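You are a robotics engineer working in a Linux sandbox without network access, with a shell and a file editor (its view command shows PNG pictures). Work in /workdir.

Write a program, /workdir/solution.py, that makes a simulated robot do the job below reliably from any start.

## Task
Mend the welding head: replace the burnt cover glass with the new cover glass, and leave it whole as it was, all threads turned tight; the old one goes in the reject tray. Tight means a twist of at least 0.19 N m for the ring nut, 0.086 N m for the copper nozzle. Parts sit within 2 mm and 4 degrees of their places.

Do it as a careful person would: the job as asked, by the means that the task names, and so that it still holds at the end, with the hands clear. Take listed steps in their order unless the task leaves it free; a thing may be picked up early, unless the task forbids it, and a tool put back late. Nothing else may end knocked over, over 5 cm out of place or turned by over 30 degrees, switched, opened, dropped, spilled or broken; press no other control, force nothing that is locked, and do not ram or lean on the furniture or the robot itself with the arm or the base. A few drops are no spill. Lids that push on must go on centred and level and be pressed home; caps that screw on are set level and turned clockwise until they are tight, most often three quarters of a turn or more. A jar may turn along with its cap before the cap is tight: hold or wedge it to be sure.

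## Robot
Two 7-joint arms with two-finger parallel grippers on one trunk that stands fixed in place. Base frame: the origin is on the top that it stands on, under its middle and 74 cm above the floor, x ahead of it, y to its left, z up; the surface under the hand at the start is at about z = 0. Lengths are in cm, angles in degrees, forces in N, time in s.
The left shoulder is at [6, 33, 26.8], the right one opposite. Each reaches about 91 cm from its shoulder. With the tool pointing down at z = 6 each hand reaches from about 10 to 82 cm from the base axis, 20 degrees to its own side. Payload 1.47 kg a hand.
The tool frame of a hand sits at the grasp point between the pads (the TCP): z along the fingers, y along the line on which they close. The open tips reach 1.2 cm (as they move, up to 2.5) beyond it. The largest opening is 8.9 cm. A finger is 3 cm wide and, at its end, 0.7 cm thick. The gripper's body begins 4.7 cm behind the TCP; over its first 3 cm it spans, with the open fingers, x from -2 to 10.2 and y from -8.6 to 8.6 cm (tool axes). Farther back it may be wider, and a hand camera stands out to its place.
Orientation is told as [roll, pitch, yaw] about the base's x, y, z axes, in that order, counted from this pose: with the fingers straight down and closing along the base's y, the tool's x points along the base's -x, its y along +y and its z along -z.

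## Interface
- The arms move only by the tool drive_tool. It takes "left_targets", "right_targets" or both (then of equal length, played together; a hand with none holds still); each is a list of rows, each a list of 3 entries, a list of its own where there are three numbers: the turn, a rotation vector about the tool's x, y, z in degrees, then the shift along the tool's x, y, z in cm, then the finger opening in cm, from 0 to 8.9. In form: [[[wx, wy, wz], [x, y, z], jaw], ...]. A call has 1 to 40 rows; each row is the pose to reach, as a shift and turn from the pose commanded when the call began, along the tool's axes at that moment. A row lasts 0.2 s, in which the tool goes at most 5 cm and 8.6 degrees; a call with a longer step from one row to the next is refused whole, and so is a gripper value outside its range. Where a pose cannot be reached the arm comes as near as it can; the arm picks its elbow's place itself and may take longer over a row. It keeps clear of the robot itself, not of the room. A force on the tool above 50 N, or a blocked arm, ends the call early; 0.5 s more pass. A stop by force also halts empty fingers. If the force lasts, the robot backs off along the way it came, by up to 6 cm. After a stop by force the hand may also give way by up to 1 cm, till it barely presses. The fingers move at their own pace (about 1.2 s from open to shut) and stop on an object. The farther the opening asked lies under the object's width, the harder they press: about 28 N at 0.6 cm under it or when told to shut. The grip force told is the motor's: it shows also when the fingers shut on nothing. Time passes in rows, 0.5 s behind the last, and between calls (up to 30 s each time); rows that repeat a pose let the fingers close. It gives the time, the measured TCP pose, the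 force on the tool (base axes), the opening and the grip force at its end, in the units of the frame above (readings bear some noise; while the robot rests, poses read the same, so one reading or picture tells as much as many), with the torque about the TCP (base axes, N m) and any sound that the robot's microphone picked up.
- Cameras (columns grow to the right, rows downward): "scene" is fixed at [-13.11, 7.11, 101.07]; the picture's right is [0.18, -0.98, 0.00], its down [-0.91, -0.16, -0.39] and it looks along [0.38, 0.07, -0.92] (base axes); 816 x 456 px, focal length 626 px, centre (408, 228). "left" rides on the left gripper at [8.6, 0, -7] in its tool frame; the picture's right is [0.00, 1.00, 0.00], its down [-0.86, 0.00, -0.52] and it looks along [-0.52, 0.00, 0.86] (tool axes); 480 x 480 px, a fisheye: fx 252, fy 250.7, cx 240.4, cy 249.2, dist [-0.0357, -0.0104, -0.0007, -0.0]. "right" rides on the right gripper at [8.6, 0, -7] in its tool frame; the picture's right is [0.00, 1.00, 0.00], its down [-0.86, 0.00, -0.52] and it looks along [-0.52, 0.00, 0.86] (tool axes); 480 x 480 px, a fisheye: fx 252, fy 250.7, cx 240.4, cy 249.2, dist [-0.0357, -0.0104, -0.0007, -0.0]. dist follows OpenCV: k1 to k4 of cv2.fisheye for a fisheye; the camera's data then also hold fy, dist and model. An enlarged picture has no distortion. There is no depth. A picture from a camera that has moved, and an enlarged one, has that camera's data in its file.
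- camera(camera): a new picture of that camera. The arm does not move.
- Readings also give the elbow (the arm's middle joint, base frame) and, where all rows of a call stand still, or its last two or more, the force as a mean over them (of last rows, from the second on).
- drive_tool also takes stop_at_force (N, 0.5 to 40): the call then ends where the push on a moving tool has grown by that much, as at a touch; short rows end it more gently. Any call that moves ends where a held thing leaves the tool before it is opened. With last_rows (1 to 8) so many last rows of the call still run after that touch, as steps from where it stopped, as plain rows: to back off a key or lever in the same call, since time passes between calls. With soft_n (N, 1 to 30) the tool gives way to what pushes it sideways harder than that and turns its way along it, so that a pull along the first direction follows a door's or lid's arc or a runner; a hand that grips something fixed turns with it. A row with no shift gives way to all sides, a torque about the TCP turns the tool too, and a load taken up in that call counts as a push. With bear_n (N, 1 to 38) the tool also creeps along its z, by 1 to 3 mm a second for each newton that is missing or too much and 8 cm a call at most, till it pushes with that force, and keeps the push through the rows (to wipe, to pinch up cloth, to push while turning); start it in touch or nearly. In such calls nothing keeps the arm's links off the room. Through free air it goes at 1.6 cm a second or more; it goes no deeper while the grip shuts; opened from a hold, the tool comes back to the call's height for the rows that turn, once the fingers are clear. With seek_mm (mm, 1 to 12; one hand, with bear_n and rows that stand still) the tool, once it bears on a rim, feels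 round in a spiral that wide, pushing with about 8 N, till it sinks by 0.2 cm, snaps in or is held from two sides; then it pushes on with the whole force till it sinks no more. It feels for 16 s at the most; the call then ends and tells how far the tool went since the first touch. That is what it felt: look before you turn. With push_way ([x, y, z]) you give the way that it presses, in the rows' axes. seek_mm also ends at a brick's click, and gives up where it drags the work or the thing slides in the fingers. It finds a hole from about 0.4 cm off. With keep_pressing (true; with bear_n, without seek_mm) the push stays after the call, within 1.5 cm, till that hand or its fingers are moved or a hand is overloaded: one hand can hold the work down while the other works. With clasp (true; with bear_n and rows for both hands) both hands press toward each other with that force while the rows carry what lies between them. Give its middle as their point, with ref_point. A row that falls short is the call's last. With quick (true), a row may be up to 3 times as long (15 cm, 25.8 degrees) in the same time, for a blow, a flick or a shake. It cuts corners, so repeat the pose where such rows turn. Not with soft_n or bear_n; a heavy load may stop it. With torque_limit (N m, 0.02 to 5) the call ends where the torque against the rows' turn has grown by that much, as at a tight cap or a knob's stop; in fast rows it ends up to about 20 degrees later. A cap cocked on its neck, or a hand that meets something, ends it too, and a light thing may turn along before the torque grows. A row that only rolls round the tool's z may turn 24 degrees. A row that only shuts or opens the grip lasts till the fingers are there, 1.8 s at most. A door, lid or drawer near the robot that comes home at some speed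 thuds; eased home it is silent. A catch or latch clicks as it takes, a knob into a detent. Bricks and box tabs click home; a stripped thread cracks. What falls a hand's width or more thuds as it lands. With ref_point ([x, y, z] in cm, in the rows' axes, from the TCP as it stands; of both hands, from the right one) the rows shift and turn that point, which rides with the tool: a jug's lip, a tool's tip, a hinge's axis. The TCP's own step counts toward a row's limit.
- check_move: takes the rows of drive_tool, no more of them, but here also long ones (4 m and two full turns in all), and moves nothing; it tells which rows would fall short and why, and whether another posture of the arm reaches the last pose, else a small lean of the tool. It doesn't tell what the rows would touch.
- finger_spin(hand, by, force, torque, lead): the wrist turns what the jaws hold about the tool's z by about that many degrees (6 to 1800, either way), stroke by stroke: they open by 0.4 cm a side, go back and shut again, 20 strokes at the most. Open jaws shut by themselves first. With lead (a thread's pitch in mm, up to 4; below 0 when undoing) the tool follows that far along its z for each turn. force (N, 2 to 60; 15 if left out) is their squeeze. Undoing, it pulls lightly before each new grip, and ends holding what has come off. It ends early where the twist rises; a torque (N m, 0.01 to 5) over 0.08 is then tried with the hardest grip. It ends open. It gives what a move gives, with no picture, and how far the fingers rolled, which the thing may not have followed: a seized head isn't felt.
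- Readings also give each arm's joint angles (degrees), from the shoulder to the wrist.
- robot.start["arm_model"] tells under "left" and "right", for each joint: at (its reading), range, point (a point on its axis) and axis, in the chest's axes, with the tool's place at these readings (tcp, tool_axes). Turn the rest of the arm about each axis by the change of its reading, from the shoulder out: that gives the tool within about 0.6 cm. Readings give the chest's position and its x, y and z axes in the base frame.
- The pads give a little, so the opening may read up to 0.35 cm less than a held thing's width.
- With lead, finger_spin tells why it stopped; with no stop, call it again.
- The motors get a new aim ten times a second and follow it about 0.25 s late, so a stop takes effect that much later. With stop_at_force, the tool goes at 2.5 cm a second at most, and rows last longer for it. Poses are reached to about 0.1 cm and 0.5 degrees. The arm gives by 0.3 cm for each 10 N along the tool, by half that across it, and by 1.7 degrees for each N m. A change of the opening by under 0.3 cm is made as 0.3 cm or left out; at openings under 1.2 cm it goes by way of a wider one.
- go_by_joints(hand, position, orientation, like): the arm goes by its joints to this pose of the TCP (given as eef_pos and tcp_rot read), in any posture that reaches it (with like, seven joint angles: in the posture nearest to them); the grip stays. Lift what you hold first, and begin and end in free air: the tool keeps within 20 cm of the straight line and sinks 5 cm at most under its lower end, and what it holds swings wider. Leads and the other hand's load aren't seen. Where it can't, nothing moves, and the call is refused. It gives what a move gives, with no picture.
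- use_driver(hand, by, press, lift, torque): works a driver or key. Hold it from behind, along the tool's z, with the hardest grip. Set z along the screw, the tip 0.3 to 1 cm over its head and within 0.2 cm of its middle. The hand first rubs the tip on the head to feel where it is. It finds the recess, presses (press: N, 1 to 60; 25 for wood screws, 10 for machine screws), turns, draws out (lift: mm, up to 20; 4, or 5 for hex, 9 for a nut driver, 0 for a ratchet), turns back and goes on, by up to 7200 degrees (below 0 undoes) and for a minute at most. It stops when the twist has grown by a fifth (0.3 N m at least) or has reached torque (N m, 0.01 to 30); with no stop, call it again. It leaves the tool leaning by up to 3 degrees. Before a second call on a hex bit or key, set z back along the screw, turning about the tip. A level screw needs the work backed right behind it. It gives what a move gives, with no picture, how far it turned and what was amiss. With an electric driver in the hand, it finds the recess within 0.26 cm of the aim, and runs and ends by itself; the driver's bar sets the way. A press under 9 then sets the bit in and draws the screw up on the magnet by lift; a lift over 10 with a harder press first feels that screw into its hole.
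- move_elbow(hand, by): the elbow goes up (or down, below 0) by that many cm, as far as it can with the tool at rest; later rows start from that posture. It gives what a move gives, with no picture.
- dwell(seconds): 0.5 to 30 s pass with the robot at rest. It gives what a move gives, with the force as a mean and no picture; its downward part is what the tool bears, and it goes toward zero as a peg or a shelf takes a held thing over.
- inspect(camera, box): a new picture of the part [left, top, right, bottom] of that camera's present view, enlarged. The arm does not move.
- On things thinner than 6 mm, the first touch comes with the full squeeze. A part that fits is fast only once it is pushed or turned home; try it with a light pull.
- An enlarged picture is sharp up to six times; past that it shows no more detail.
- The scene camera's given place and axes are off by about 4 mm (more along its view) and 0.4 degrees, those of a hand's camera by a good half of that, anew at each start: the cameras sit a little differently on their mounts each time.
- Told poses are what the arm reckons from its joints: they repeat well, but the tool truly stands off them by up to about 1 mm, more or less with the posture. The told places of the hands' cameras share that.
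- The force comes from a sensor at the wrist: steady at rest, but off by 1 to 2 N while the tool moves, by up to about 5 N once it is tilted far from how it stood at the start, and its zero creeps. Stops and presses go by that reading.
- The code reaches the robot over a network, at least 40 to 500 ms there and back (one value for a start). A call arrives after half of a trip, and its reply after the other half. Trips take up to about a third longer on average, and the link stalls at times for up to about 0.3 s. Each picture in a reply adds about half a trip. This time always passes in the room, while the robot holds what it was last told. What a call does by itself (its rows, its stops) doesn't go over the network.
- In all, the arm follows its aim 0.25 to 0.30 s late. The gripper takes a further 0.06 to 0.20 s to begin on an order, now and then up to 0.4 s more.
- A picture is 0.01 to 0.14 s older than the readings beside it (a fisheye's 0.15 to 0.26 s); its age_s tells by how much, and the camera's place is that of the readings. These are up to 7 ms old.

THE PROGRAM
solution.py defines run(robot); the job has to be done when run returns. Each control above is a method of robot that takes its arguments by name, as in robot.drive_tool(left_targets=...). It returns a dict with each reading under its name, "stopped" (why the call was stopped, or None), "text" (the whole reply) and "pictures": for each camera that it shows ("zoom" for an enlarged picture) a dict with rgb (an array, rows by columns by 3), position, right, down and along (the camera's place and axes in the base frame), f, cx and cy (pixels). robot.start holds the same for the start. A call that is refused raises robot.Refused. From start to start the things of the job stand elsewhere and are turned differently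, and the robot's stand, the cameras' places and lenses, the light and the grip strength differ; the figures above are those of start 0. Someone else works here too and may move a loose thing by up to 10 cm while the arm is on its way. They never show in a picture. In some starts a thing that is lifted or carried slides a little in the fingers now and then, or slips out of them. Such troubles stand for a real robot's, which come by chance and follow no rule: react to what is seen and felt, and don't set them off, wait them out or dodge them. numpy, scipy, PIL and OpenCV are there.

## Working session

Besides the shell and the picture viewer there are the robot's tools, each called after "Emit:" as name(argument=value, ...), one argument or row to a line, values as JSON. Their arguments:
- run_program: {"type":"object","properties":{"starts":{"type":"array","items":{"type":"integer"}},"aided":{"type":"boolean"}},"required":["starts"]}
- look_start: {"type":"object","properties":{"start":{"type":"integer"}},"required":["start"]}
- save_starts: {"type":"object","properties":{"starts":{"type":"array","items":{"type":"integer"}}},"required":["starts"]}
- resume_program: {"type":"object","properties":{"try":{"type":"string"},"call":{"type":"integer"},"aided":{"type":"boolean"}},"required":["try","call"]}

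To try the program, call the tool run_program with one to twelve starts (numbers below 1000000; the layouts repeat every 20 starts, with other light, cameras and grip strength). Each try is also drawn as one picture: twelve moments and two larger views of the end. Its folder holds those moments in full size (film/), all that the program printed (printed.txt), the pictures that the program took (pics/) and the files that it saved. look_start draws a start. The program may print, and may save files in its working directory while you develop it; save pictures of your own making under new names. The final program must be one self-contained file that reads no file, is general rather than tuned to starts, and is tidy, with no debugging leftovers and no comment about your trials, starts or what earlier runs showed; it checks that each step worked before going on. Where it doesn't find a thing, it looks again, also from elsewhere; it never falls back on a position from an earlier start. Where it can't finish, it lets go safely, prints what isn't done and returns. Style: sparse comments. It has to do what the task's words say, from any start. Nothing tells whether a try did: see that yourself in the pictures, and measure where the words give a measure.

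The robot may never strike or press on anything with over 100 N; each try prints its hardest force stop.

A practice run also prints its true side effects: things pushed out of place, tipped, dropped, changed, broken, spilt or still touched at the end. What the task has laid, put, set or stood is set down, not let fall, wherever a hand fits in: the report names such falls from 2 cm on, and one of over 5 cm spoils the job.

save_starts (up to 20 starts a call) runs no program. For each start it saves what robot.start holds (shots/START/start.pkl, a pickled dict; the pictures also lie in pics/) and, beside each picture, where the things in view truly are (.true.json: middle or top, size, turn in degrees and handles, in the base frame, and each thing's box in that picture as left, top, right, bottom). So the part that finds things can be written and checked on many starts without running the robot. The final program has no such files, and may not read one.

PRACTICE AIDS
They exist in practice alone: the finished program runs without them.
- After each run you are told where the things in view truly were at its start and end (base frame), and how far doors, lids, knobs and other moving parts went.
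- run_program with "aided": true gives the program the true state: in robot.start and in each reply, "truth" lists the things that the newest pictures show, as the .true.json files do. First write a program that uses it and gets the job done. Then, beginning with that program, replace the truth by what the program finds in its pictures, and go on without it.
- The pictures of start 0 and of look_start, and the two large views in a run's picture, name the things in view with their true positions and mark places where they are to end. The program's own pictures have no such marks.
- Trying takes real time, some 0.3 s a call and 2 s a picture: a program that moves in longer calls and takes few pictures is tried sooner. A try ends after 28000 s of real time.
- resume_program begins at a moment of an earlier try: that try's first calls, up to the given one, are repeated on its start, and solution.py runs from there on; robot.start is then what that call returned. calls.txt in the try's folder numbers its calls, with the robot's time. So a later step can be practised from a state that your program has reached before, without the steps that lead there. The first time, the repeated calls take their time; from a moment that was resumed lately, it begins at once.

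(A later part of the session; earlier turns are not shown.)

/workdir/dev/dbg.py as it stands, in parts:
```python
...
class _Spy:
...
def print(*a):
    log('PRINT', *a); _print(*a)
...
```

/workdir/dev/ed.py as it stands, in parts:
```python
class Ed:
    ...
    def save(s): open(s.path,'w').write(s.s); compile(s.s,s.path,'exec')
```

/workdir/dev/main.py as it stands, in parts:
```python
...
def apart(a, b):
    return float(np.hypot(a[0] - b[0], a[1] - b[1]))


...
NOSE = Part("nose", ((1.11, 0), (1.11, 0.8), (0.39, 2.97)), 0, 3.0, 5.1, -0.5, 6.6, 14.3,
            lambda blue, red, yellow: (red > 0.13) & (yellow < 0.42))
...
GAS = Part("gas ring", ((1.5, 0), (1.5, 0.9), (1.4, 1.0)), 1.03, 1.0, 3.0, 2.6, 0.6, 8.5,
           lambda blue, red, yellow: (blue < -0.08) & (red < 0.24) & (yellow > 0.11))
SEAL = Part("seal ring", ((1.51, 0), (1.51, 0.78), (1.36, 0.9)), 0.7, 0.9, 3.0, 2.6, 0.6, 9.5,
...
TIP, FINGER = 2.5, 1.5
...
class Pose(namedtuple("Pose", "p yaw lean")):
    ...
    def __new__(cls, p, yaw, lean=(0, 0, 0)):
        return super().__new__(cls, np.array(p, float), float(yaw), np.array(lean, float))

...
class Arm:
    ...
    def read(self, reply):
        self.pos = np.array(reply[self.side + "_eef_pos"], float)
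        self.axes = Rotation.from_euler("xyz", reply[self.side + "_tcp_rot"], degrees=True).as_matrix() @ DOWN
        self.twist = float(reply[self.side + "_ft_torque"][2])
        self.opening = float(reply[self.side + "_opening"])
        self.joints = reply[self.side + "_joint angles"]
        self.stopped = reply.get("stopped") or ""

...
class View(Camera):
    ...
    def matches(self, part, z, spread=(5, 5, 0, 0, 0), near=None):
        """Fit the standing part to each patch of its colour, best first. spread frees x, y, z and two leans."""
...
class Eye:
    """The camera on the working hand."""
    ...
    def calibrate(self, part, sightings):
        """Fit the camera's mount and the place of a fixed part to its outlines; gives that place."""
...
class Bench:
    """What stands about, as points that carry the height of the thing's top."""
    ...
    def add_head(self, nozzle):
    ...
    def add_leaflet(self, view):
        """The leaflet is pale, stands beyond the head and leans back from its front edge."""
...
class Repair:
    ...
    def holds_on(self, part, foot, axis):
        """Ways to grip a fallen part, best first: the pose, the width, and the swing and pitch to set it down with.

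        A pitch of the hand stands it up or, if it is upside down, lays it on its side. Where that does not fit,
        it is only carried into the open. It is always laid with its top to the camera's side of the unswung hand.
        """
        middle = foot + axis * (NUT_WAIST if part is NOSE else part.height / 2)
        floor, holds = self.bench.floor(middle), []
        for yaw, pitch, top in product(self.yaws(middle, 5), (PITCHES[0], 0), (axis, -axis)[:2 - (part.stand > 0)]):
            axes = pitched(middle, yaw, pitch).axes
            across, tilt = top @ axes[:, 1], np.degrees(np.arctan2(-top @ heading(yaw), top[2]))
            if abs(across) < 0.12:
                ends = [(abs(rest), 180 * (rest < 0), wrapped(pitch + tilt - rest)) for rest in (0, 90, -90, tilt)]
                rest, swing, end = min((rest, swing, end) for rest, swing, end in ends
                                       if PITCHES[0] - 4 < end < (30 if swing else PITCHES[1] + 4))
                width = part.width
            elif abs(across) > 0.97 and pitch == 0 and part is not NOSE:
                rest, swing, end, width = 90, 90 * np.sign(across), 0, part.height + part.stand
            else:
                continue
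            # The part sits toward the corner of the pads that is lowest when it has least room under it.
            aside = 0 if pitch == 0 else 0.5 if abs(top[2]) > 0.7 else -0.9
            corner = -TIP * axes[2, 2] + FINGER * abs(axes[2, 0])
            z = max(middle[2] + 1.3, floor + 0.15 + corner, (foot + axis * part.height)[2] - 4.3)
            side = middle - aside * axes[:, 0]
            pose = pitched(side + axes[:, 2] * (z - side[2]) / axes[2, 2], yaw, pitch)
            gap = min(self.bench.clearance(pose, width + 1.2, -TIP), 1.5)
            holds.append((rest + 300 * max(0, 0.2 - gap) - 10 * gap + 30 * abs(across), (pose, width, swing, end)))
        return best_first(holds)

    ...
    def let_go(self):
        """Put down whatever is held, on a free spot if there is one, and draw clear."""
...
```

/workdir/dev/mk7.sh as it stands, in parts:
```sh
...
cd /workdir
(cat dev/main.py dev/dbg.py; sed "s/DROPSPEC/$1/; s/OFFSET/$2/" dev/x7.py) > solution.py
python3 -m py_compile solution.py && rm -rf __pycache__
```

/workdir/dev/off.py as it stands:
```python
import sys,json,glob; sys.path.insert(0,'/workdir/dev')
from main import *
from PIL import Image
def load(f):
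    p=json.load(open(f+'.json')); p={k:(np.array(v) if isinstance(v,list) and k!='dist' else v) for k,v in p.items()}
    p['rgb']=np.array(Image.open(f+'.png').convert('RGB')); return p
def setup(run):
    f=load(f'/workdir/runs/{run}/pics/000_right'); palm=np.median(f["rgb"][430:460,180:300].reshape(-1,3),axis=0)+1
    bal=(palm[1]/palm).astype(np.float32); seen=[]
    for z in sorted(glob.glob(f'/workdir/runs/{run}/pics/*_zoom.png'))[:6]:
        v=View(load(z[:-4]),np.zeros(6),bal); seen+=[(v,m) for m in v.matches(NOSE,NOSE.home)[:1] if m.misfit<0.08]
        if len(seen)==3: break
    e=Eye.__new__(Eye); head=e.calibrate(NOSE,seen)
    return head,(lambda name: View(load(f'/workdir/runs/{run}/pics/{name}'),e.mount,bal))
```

View /workdir/v.png

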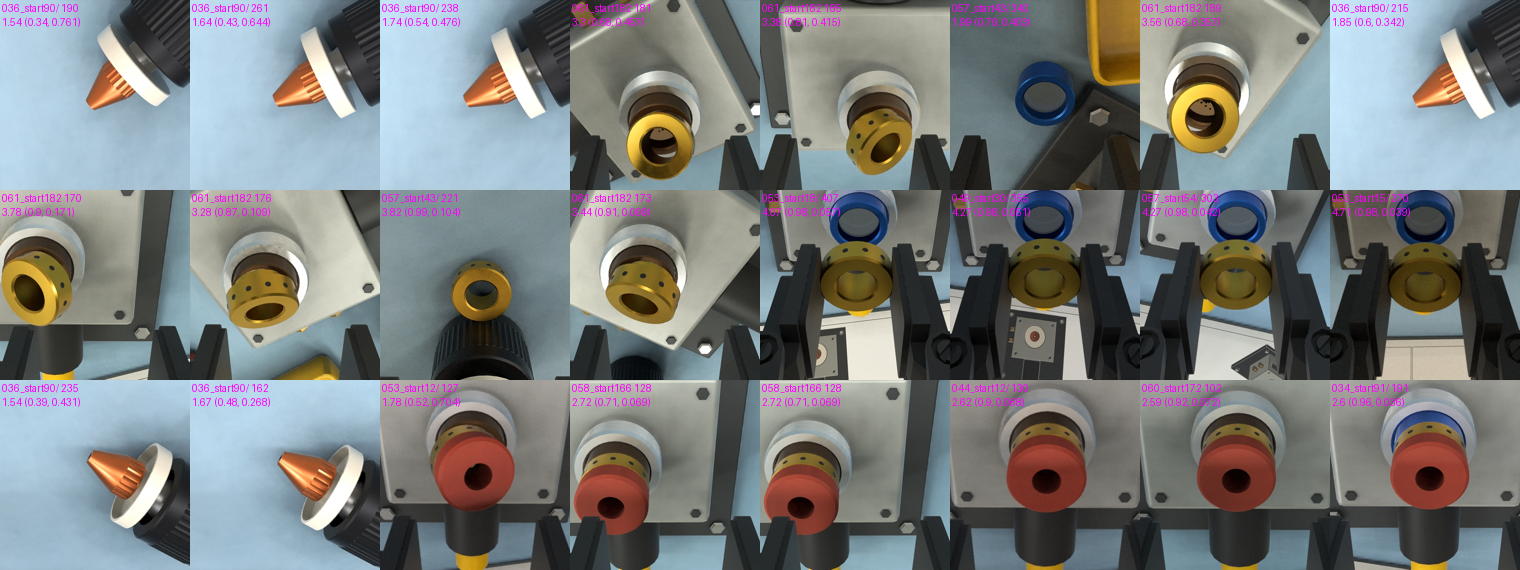

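```bash
cd /workdir; python3 - <<'E'
s=open('dev/main.py').read()
def rep(a,b):
    global s
    assert s.count(a)==1,(a,s.count(a)); s=s.replace(a,b)
rep("(blue < -0.08) & (red < 0.24) & (yellow > 0.11))","(blue < -0.08) & (red < 0.24) & (yellow > 0.11) & (yellow > 1.7 * red))")
rep("""        floor, holds = self.bench.floor(middle), []
""","""        floor, holds = self.bench.floor(middle), []
        if apart(middle, self.bench.head) < 1.5:
            # The fingertips stay above the part that it is cocked on.
            floor = min(part.home, foot[2]) + part.grip - TIP
""")
open('dev/main.py','w').write(s)
E
cat > dev/inject.py <<'E'
# inject.py RUN 'python body' : solution.py = main + dbg + a run() that starts mid-job
exec(open('/workdir/dev/off.py').read())
run,body=sys.argv[1:3]
head,V=setup(run); first=sorted(glob.glob(f'/workdir/runs/{run}/pics/*_right.png'))
v=V(first[1].split('/')[-1][:-4]); b=Bench(); b.add_head(head); b.add_leaflet(v)
f=load(f'/workdir/runs/{run}/pics/000_right'); palm=np.median(f["rgb"][430:460,180:300].reshape(-1,3),axis=0)+1
seen=[]; bal=(palm[1]/palm).astype(np.float32)
for z in sorted(glob.glob(f'/workdir/runs/{run}/pics/*_zoom.png'))[:6]:
    w=View(load(z[:-4]),np.zeros(6),bal); seen+=[(w,m) for m in w.matches(NOSE,NOSE.home)[:1] if m.misfit<0.08]
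    if len(seen)==3: break
e=Eye.__new__(Eye); e.calibrate(NOSE,seen)
body='\n'.join('        '+l for l in body.split('\n'))
src=open('/workdir/dev/main.py').read()+open('/workdir/dev/dbg.py').read()+f'''
def run(robot):
    A = np.array
    r = Repair(_Spy(robot)); b = r.bench
    r.eye.mount = A({e.mount.tolist()}); r.eye.balance = A({bal.tolist()}, np.float32)
    b.add_head(A({head.tolist()})); b.things["leaflet"] = A({b.things["leaflet"].tolist()})
    try:
{body}
        print("done")
    except Trouble as t:
        print("Stopped", t); r.let_go()
'''
compile(src,'s','exec'); open('/workdir/solution.py','w').write(src)
E
sed -n 123p runs/061_start182/calls.txt
python3 dev/inject.py 061_start182 'b.add_part(NOSE, A([33,11.9,6.6])); b.add_part(SEAL, A([15,17.9,0.6])); b.places[GAS]=A([15,17.9,0.6]); b.things.pop("gas ring"); r.fallen|={GAS,SEAL}
r.rise(20); r.look_over(); r.find_tray(); r.find_glass()
r.bring((GAS,), r.lay_aside); r.bring((BURNT,), r.discard); r.bring((GLASS,), r.fit); r.bring((GAS,SEAL), r.fit); r.bring((NOSE,), r.close_head); r.check_tray()'
```

```text
123 160.3 s camera
```

Emit:
resume_program(
  try="061_start182",
  call=123,
)

```text
start 182: the program ran to its end; ended at 711 s after 292 calls; force stops 0; side effects: none; picture: runs/062_start182/film.png
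truly, at the start (base frame, cm): new cover glass middle [12.1, 0.9, 0.8], turned 85.0 degrees; nose cone middle [27.0, 25.0, 11.4], turned -90.0 degrees; spatter shield middle [27.0, 25.0, 13.9], turned -90.0 degrees; ring nut middle [27.0, 25.0, 9.0], turned -90.0 degrees; copper nozzle middle [27.0, 25.0, 15.8], turned -90.0 degrees; reject tray top [21.6, 7.5, 0.4], turned -84.0 degrees; leaflet middle [51.1, 30.2, 13.3], turned -71.0 degrees; reject tray middle [21.6, 7.5, 1.3], turned -84.0 degrees
truly, at the end (base frame, cm): new cover glass middle [27.0, 25.0, 7.7], turned -95.0 degrees; nose cone middle [27.0, 25.0, 11.4], turned 52.0 degrees; spatter shield middle [27.0, 25.0, 13.9], turned 52.0 degrees; ring nut middle [27.0, 25.0, 9.0], turned -141.0 degrees; copper nozzle middle [27.0, 25.0, 15.8], turned 52.0 degrees; burnt cover glass middle [21.5, 7.4, 1.2], turned -92.0 degrees; reject tray top [21.6, 7.5, 0.4], turned -84.0 degrees; reject tray middle [21.6, 7.5, 1.3], turned -84.0 degrees
Trying again: the ring nut does not catch its thread
done
```

```bash
cd /workdir; L=runs/062_start182/log.txt; grep -n "anyhow\|take_fallen\|PRINT\|\* gas\|\* burnt\|set_down_turned\|tighten" $L | cut -c1-150 | head -50; n=$(grep -n "does not catch" $L | head -1 | cut -d: -f1); sed -n "$((n-8)),$((n+1))p" $L | cut -c1-130; grep -A60 "tighten_nut ()" $L | tail -0; awk '/> tighten_nut/{c++} c==2' $L | grep -o "T=[-0-9.]*" | tail -14 | tr '\n' ' '
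```

```text
36:      anyhow gas ring 0.046 ([27.02 25.32  8.97], [-0.09 -0.48  0.87])
42:> take_fallen (gas ring, [27.02 25.32  8.97], [-0.09 -0.48  0.87])
50:< take_fallen  = (0, 29.24)
51:> set_down_turned (0, 29.24)
62:< set_down_turned  = True
309:> tighten_nut ()
327:PRINT Trying again: the ring nut does not catch its thread
385:> tighten_nut ()
441:PRINT done
    [192] t=544.6 n=1 p=[27.0, 25.07, 12.87] rpy=[-0.1, 0.0, -101.5] F=[0.2, 0.1, 0.6] T=0.02 o=5.84 g=0.0 J=[43, 40, 36, 86, -25,
    [193] t=547.0 n=8 p=[27.08, 24.96, 12.86] rpy=[0.1, -0.1, 56.6] F=[0.3, 0.3, 0.0] T=0.01 o=5.84 g=0.0 J=[28, 52, 62, 84, -47, 
    [194] t=548.9 n=1 p=[27.0, 25.04, 12.94] rpy=[0.2, -0.2, 56.1] F=[-2.2, 0.8, 0.7] T=0.0 o=5.19 g=27.7 J=[28, 52, 62, 84, -47, 
    [195] t=551.0 n=7 p=[26.99, 25.04, 12.88] rpy=[0.0, 0.1, -101.6] F=[-1.2, 3.5, 0.4] T=0.05 o=5.19 g=27.7 J=[44, 39, 36, 86, -2
    [196] t=552.1 n=1 p=[27.04, 25.0, 12.85] rpy=[0.0, 0.1, -101.1] F=[0.4, 0.3, 0.2] T=0.01 o=5.84 g=0.1 J=[43, 39, 36, 86, -24, 
    [197] t=554.5 n=8 p=[27.01, 24.99, 12.97] rpy=[0.2, -0.3, 56.4] F=[0.2, 0.4, 0.4] T=0.0 o=5.84 g=0.0 J=[28, 52, 62, 84, -47, 7
    [198] t=556.4 n=1 p=[27.0, 25.01, 12.95] rpy=[0.2, 0.2, 56.3] F=[-2.2, 0.3, 0.6] T=0.01 o=5.19 g=26.8 J=[28, 52, 62, 84, -47, 
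    [199] t=558.5 n=7 p=[26.99, 25.06, 12.89] rpy=[0.0, 0.3, -101.6] F=[-2.3, 2.2, 1.4] T=0.05 o=5.19 g=27.8 J=[43, 39, 36, 86, -2
PRINT Trying again: the ring nut does not catch its thread
> back_off (nose)
T=-0.03 T=-0.23 T=0.02 T=0.01 T=0.01 T=0.31 T=0.34 T=0.02 T=0.01 T=0.01 T=0.01 T=0.01 T=0.01 T=0.02 
```

```bash
cd /workdir; cp dev/main.py dev/main_v9.py; cp dev/main.py solution.py; python3 - <<'E'
from PIL import Image, ImageDraw
import glob
g=lambda r: sorted(glob.glob(f'runs/061_start{r}/pics/*_zoom.png'))
fs=g(184)[4:]+g(190)[4:]+g(193)[-8:-3]+g(198)[-7:-2]
print(len(g(184)),len(g(190)),len(fs))
n=12; W=Image.new('RGB',(n*130,((len(fs)+n-1)//n)*130))
for i,f in enumerate(fs):
    im=Image.open(f).convert('RGB').resize((130,130)); ImageDraw.Draw(im).text((2,2),f[14:17]+' '+f[-12:-9],fill=(255,0,255))
    W.paste(im,((i%n)*130,(i//n)*130))
W.save('v.png')
E
```

```text
37 18 57
```

View /workdir/v.png

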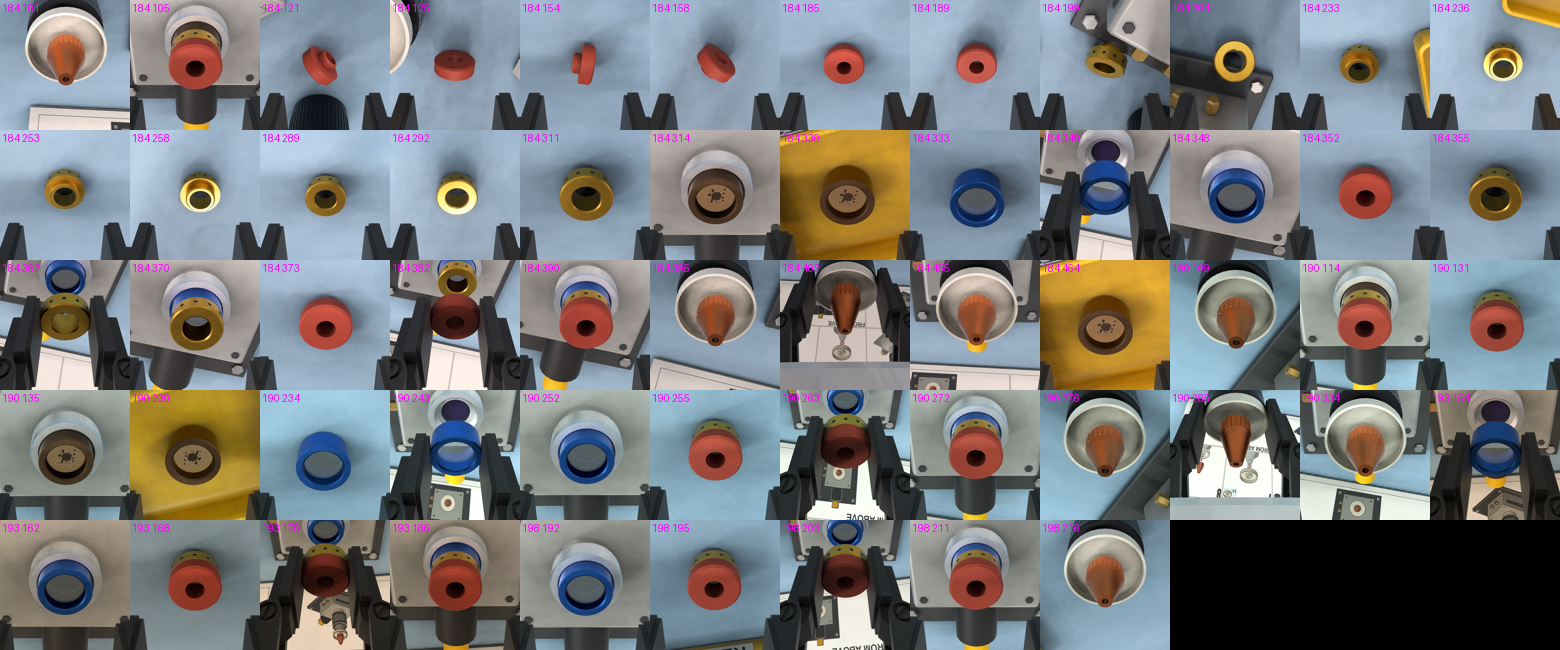

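```bash
cd /workdir; cmp solution.py dev/main.py && echo pure; awk 'length>120' solution.py | wc -l
```

```text
pure
0
```

Emit:
run_program(
  starts=[200,201,202,203,204,205,206,207,208,209,210,211],
)

```text
start 200: the program ran to its end; ended at 295 s after 221 calls; force stops 0; side effects: none; picture: runs/063_start200/film.png
truly, at the start (base frame, cm): new cover glass middle [27.6, -2.0, 0.8], turned -42.0 degrees; nose cone middle [22.0, 20.0, 11.4], turned -90.0 degrees; spatter shield middle [22.0, 20.0, 13.9], turned -90.0 degrees; ring nut middle [22.0, 20.0, 9.0], turned -90.0 degrees; copper nozzle middle [22.0, 20.0, 15.8], turned -90.0 degrees; reject tray top [16.8, -1.2, 0.4], turned -73.0 degrees; bench bin middle [53.0, 62.0, 4.3], turned -90.0 degrees; leaflet middle [44.4, 20.9, 13.3], turned -82.0 degrees; bench bin middle [53.0, 78.0, 4.3], turned -93.0 degrees
truly, at the end (base frame, cm): new cover glass middle [22.0, 20.0, 7.7], turned -43.0 degrees; nose cone middle [22.0, 20.0, 11.4], turned -91.0 degrees; spatter shield middle [22.0, 20.0, 13.9], turned -91.0 degrees; ring nut middle [22.0, 20.0, 9.0], turned -118.0 degrees; copper nozzle middle [22.0, 20.0, 15.8], turned -91.0 degrees; burnt cover glass middle [16.8, -1.0, 1.2], turned -45.0 degrees; reject tray top [16.8, -1.2, 0.4], turned -73.0 degrees; reject tray middle [16.8, -1.2, 1.3], turned -73.0 degrees; leaflet middle [44.4, 20.9, 13.3], turned -82.0 degrees
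The cover glass is replaced and the ring nut is tight.

start 201: the program ran to its end; ended at 298 s after 223 calls; force stops 0; side effects: none; picture: runs/063_start201/film.png
truly, at the start (base frame, cm): new cover glass middle [17.8, -18.8, 0.8], turned 64.0 degrees; nose cone middle [27.0, 10.0, 11.4], turned -90.0 degrees; spatter shield middle [27.0, 10.0, 13.9], turned -90.0 degrees; ring nut middle [27.0, 10.0, 9.0], turned -90.0 degrees; copper nozzle middle [27.0, 10.0, 15.8], turned -90.0 degrees; reject tray top [33.3, -10.7, 0.4], turned -154.0 degrees; leaflet middle [53.9, 11.2, 13.3], turned -97.0 degrees; reject tray middle [33.3, -10.7, 1.3], turned -154.0 degrees
truly, at the end (base frame, cm): new cover glass middle [27.0, 10.0, 7.7], turned 65.0 degrees; nose cone middle [27.0, 10.0, 11.4], turned -90.0 degrees; spatter shield middle [27.0, 10.0, 13.9], turned -90.0 degrees; ring nut middle [27.0, 10.0, 9.0], turned -113.0 degrees; copper nozzle middle [27.0, 10.0, 15.8], turned -90.0 degrees; burnt cover glass middle [33.2, -10.6, 1.2], turned -75.0 degrees; reject tray top [33.3, -10.6, 0.4], turned -154.0 degrees; reject tray middle [33.3, -10.6, 1.3], turned -154.0 degrees; leaflet middle [53.9, 11.2, 13.3], turned -97.0 degrees
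The cover glass is replaced and the ring nut is tight.

start 202: the program ran to its end; ended at 320 s after 220 calls; force stops 0; side effects: none; picture: runs/063_start202/film.png
truly, at the start (base frame, cm): new cover glass middle [12.1, 0.9, 0.8], turned 85.0 degrees; nose cone middle [27.0, 25.0, 11.4], turned -90.0 degrees; spatter shield middle [27.0, 25.0, 13.9], turned -90.0 degrees; ring nut middle [27.0, 25.0, 9.0], turned -90.0 degrees; copper nozzle middle [27.0, 25.0, 15.8], turned -90.0 degrees; reject tray top [21.6, 7.5, 0.4], turned -84.0 degrees; leaflet middle [51.1, 30.2, 13.3], turned -71.0 degrees; reject tray middle [21.6, 7.5, 1.3], turned -84.0 degrees; bench bin middle [58.0, 67.0, 4.3], turned -90.0 degrees
truly, at the end (base frame, cm): new cover glass middle [27.0, 25.0, 7.7], turned -105.0 degrees; nose cone middle [27.0, 25.0, 11.4], turned -90.0 degrees; spatter shield middle [27.0, 25.0, 13.9], turned -90.0 degrees; ring nut middle [27.0, 25.0, 9.0], turned -117.0 degrees; copper nozzle middle [27.0, 25.0, 15.8], turned -90.0 degrees; burnt cover glass middle [21.7, 7.4, 1.2], turned -91.0 degrees; reject tray top [21.6, 7.5, 0.4], turned -84.0 degrees; reject tray middle [21.6, 7.5, 1.3], turned -84.0 degrees
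The cover glass is replaced and the ring nut is tight.

start 203: the program ran to its end; ended at 296 s after 217 calls; force stops 0; side effects: none; picture: runs/063_start203/film.png
truly, at the start (base frame, cm): new cover glass middle [32.3, -8.3, 0.8], turned -50.0 degrees; nose cone middle [27.0, 10.0, 11.4], turned -90.0 degrees; spatter shield middle [27.0, 10.0, 13.9], turned -90.0 degrees; ring nut middle [27.0, 10.0, 9.0], turned -90.0 degrees; copper nozzle middle [27.0, 10.0, 15.8], turned -90.0 degrees; reject tray top [13.9, 3.6, 0.4], turned 126.0 degrees; leaflet middle [53.7, 14.1, 13.3], turned -103.0 degrees; bench bin middle [58.0, 68.0, 4.3], turned -93.0 degrees
truly, at the end (base frame, cm): new cover glass middle [27.0, 10.0, 7.7], turned -6.0 degrees; nose cone middle [27.0, 10.0, 11.4], turned -90.0 degrees; spatter shield middle [27.0, 10.0, 13.9], turned -90.0 degrees; ring nut middle [27.0, 10.0, 9.0], turned -117.0 degrees; copper nozzle middle [27.0, 10.0, 15.8], turned -90.0 degrees; burnt cover glass middle [14.0, 3.8, 1.2], turned 120.0 degrees; reject tray top [14.0, 3.6, 0.4], turned 126.0 degrees; reject tray middle [14.0, 3.6, 1.3], turned 126.0 degrees; leaflet middle [53.7, 14.1, 13.3], turned -103.0 degrees
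The cover glass is replaced and the ring nut is tight.

start 204: the program ran to its end; ended at 328 s after 232 calls; force stops 0; side effects: none; picture: runs/063_start204/film.png
truly, at the start (base frame, cm): new cover glass middle [18.9, 13.5, 0.8], turned -150.0 degrees; nose cone middle [27.0, 25.0, 11.4], turned -90.0 degrees; spatter shield middle [27.0, 25.0, 13.9], turned -90.0 degrees; ring nut middle [27.0, 25.0, 9.0], turned -90.0 degrees; copper nozzle middle [27.0, 25.0, 15.8], turned -90.0 degrees; reject tray top [24.5, -0.7, 0.4], turned -75.0 degrees; reject tray middle [24.5, -0.7, 1.3], turned -75.0 degrees; leaflet middle [54.3, 28.8, 13.3], turned -94.0 degrees; bench bin middle [58.0, 67.0, 4.3], turned -90.0 degrees
truly, at the end (base frame, cm): new cover glass middle [27.0, 25.0, 7.7], turned -151.0 degrees; nose cone middle [27.0, 25.0, 11.4], turned -90.0 degrees; spatter shield middle [27.0, 25.0, 13.9], turned -90.0 degrees; ring nut middle [27.0, 25.0, 9.0], turned -116.0 degrees; copper nozzle middle [27.0, 25.0, 15.8], turned -90.0 degrees; burnt cover glass middle [24.3, -0.6, 1.2], turned -90.0 degrees; reject tray top [24.5, -0.7, 0.4], turned -75.0 degrees; reject tray middle [24.5, -0.7, 1.3], turned -75.0 degrees
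The cover glass is replaced and the ring nut is tight.

start 205: the program ran to its end; ended at 290 s after 223 calls; force stops 0; side effects: none; picture: runs/063_start205/film.png
truly, at the start (base frame, cm): new cover glass middle [24.7, -6.4, 0.8], turned 96.0 degrees; nose cone middle [27.0, 10.0, 11.4], turned -90.0 degrees; spatter shield middle [27.0, 10.0, 13.9], turned -90.0 degrees; ring nut middle [27.0, 10.0, 9.0], turned -90.0 degrees; copper nozzle middle [27.0, 10.0, 15.8], turned -90.0 degrees; reject tray top [26.4, -18.7, 0.4], turned -56.0 degrees; reject tray middle [26.4, -18.7, 1.3], turned -56.0 degrees; leaflet middle [52.1, 14.0, 13.3], turned -74.0 degrees
truly, at the end (base frame, cm): new cover glass middle [27.0, 10.0, 7.7], turned 139.0 degrees; nose cone middle [27.0, 9.9, 11.4], turned -91.0 degrees; spatter shield middle [27.0, 9.9, 13.9], turned -91.0 degrees; ring nut middle [27.0, 10.0, 9.0], turned -116.0 degrees; copper nozzle middle [27.0, 9.9, 15.8], turned -91.0 degrees; burnt cover glass middle [26.5, -18.6, 1.2], turned -92.0 degrees; reject tray top [26.4, -18.6, 0.4], turned -56.0 degrees; reject tray middle [26.4, -18.6, 1.3], turned -56.0 degrees; leaflet middle [52.1, 14.0, 13.3], turned -74.0 degrees
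The cover glass is replaced and the ring nut is tight.

start 206: the program ran to its end; ended at 285 s after 225 calls; force stops 0; side effects: none; picture: runs/063_start206/film.png
truly, at the start (base frame, cm): new cover glass middle [32.1, -13.7, 0.8], turned -53.0 degrees; nose cone middle [27.0, 10.0, 11.4], turned -90.0 degrees; spatter shield middle [27.0, 10.0, 13.9], turned -90.0 degrees; ring nut middle [27.0, 10.0, 9.0], turned -90.0 degrees; copper nozzle middle [27.0, 10.0, 15.8], turned -90.0 degrees; reject tray top [17.9, -12.1, 0.4], turned -80.0 degrees; leaflet middle [51.9, 5.0, 13.3], turned -100.0 degrees; reject tray middle [17.9, -12.1, 1.3], turned -80.0 degrees
truly, at the end (base frame, cm): new cover glass middle [27.0, 10.0, 7.7], turned -52.0 degrees; nose cone middle [26.9, 10.0, 11.4], turned -91.0 degrees; spatter shield middle [27.0, 10.0, 13.9], turned -91.0 degrees; ring nut middle [27.0, 10.0, 9.0], turned -116.0 degrees; copper nozzle middle [27.0, 10.0, 15.8], turned -91.0 degrees; burnt cover glass middle [17.9, -12.2, 1.2], turned -90.0 degrees; reject tray top [17.9, -12.0, 0.4], turned -80.0 degrees; reject tray middle [17.9, -12.0, 1.3], turned -80.0 degrees; leaflet middle [51.9, 5.0, 13.3], turned -100.0 degrees
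The cover glass is replaced and the ring nut is tight.

start 207: the program ran to its end; ended at 381 s after 242 calls; force stops 0; side effects: none; picture: runs/063_start207/film.png
truly, at the start (base frame, cm): new cover glass middle [39.8, 0.4, 0.8], turned 147.0 degrees; nose cone middle [32.0, 20.0, 11.4], turned -90.0 degrees; spatter shield middle [32.0, 20.0, 13.9], turned -90.0 degrees; ring nut middle [32.0, 20.0, 9.0], turned -90.0 degrees; copper nozzle middle [32.0, 20.0, 15.8], turned -90.0 degrees; reject tray top [40.9, -13.4, 0.4], turned -86.0 degrees; leaflet middle [62.2, 27.5, 13.3], turned -87.0 degrees; reject tray middle [40.9, -13.4, 1.3], turned -86.0 degrees
truly, at the end (base frame, cm): new cover glass middle [32.0, 20.0, 7.7], turned -153.0 degrees; nose cone middle [32.1, 20.0, 11.4], turned -91.0 degrees; spatter shield middle [32.1, 20.0, 13.9], turned -91.0 degrees; ring nut middle [32.0, 20.0, 9.0], turned -117.0 degrees; copper nozzle middle [32.1, 20.0, 15.8], turned -91.0 degrees; burnt cover glass middle [40.8, -13.4, 1.2], turned -92.0 degrees; reject tray top [40.9, -13.4, 0.4], turned -86.0 degrees; reject tray middle [40.9, -13.4, 1.3], turned -86.0 degrees
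The cover glass is replaced and the ring nut is tight.

start 208: the program ran to its end; ended at 316 s after 222 calls; force stops 0; side effects: none; picture: runs/063_start208/film.png
truly, at the start (base frame, cm): new cover glass middle [19.5, 7.0, 0.8], turned 64.0 degrees; nose cone middle [27.0, 25.0, 11.4], turned -90.0 degrees; spatter shield middle [27.0, 25.0, 13.9], turned -90.0 degrees; ring nut middle [27.0, 25.0, 9.0], turned -90.0 degrees; copper nozzle middle [27.0, 25.0, 15.8], turned -90.0 degrees; reject tray top [30.7, 2.8, 0.4], turned -36.0 degrees; leaflet middle [52.9, 18.0, 13.3], turned -99.0 degrees; reject tray middle [30.7, 2.8, 1.3], turned -36.0 degrees; bench bin middle [58.0, 67.0, 4.3], turned -90.0 degrees
truly, at the end (base frame, cm): new cover glass middle [27.0, 25.0, 7.7], turned 94.0 degrees; nose cone middle [27.0, 25.0, 11.4], turned -90.0 degrees; spatter shield middle [27.0, 25.0, 13.9], turned -90.0 degrees; ring nut middle [27.0, 25.0, 9.0], turned -120.0 degrees; copper nozzle middle [27.0, 25.0, 15.8], turned -90.0 degrees; burnt cover glass middle [30.8, 3.1, 1.2], turned -91.0 degrees; reject tray top [30.8, 2.9, 0.4], turned -36.0 degrees; reject tray middle [30.8, 2.9, 1.3], turned -36.0 degrees; leaflet middle [52.9, 18.0, 13.3], turned -99.0 degrees
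The cover glass is replaced and the ring nut is tight.

start 209: the program ran to its end; ended at 311 s after 220 calls; force stops 0; side effects: none; picture: runs/063_start209/film.png
truly, at the start (base frame, cm): new cover glass middle [33.5, -9.4, 0.8], turned 35.0 degrees; nose cone middle [27.0, 10.0, 11.4], turned -90.0 degrees; spatter shield middle [27.0, 10.0, 13.9], turned -90.0 degrees; ring nut middle [27.0, 10.0, 9.0], turned -90.0 degrees; copper nozzle middle [27.0, 10.0, 15.8], turned -90.0 degrees; reject tray top [17.1, -13.3, 0.4], turned -123.0 degrees; leaflet middle [53.3, -2.3, 13.3], turned -86.0 degrees; reject tray middle [17.1, -13.3, 1.3], turned -123.0 degrees
truly, at the end (base frame, cm): new cover glass middle [27.0, 10.0, 7.7], turned 38.0 degrees; nose cone middle [26.9, 10.0, 11.4], turned -92.0 degrees; spatter shield middle [26.9, 10.0, 13.9], turned -92.0 degrees; ring nut middle [27.0, 10.0, 9.0], turned -117.0 degrees; copper nozzle middle [26.9, 10.0, 15.8], turned -92.0 degrees; burnt cover glass middle [17.3, -13.3, 1.2], turned -91.0 degrees; reject tray top [17.1, -13.3, 0.4], turned -123.0 degrees; reject tray middle [17.1, -13.3, 1.3], turned -123.0 degrees; leaflet middle [53.3, -2.3, 13.3], turned -86.0 degrees
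The cover glass is replaced and the ring nut is tight.

start 210: the program ran to its end; ended at 320 s after 302 calls; force stops 0; side effects: none; picture: runs/063_start210/film.png
truly, at the start (base frame, cm): new cover glass middle [29.9, -11.0, 0.8], turned -23.0 degrees; nose cone middle [22.0, 10.0, 11.4], turned -90.0 degrees; spatter shield middle [22.0, 10.0, 13.9], turned -90.0 degrees; ring nut middle [22.0, 10.0, 9.0], turned -90.0 degrees; copper nozzle middle [22.0, 10.0, 15.8], turned -90.0 degrees; reject tray top [13.7, -17.8, 0.4], turned -72.0 degrees; leaflet middle [48.5, 17.2, 13.3], turned -103.0 degrees; reject tray middle [13.7, -17.8, 1.3], turned -72.0 degrees
truly, at the end (base frame, cm): new cover glass middle [22.0, 10.0, 7.7], turned -18.0 degrees; nose cone middle [22.0, 10.1, 11.4], turned -90.0 degrees; spatter shield middle [22.0, 10.1, 13.9], turned -90.0 degrees; ring nut middle [22.0, 10.0, 9.0], turned -117.0 degrees; copper nozzle middle [22.0, 10.1, 15.8], turned -90.0 degrees; burnt cover glass middle [13.6, -17.8, 1.2], turned -90.0 degrees; reject tray top [13.7, -17.8, 0.4], turned -72.0 degrees; leaflet middle [48.5, 17.2, 13.3], turned -103.0 degrees; reject tray middle [13.7, -17.8, 1.3], turned -72.0 degrees
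The cover glass is replaced and the ring nut is tight.

start 211: the program ran to its end; ended at 365 s after 219 calls; force stops 0; side effects: none; picture: runs/063_start211/film.png
truly, at the start (base frame, cm): new cover glass middle [29.4, -2.0, 0.8], turned 177.0 degrees; nose cone middle [27.0, 10.0, 11.4], turned -90.0 degrees; spatter shield middle [27.0, 10.0, 13.9], turned -90.0 degrees; ring nut middle [27.0, 10.0, 9.0], turned -90.0 degrees; copper nozzle middle [27.0, 10.0, 15.8], turned -90.0 degrees; reject tray top [17.9, -12.7, 0.4], turned 73.0 degrees; leaflet middle [51.3, 10.5, 13.3], turned -102.0 degrees; reject tray middle [17.9, -12.7, 1.3], turned 73.0 degrees
truly, at the end (base frame, cm): new cover glass middle [27.0, 10.0, 7.7], turned -137.0 degrees; nose cone middle [26.9, 10.0, 11.4], turned -90.0 degrees; spatter shield middle [26.9, 10.0, 13.9], turned -90.0 degrees; ring nut middle [27.0, 10.0, 9.0], turned -117.0 degrees; copper nozzle middle [26.9, 10.0, 15.8], turned -90.0 degrees; burnt cover glass middle [18.1, -12.7, 1.2], turned -90.0 degrees; reject tray top [17.9, -12.7, 0.4], turned 73.0 degrees; reject tray middle [17.9, -12.7, 1.3], turned 73.0 degrees; leaflet middle [51.3, 10.5, 13.3], turned -102.0 degrees
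The cover glass is replaced and the ring nut is tight.
```

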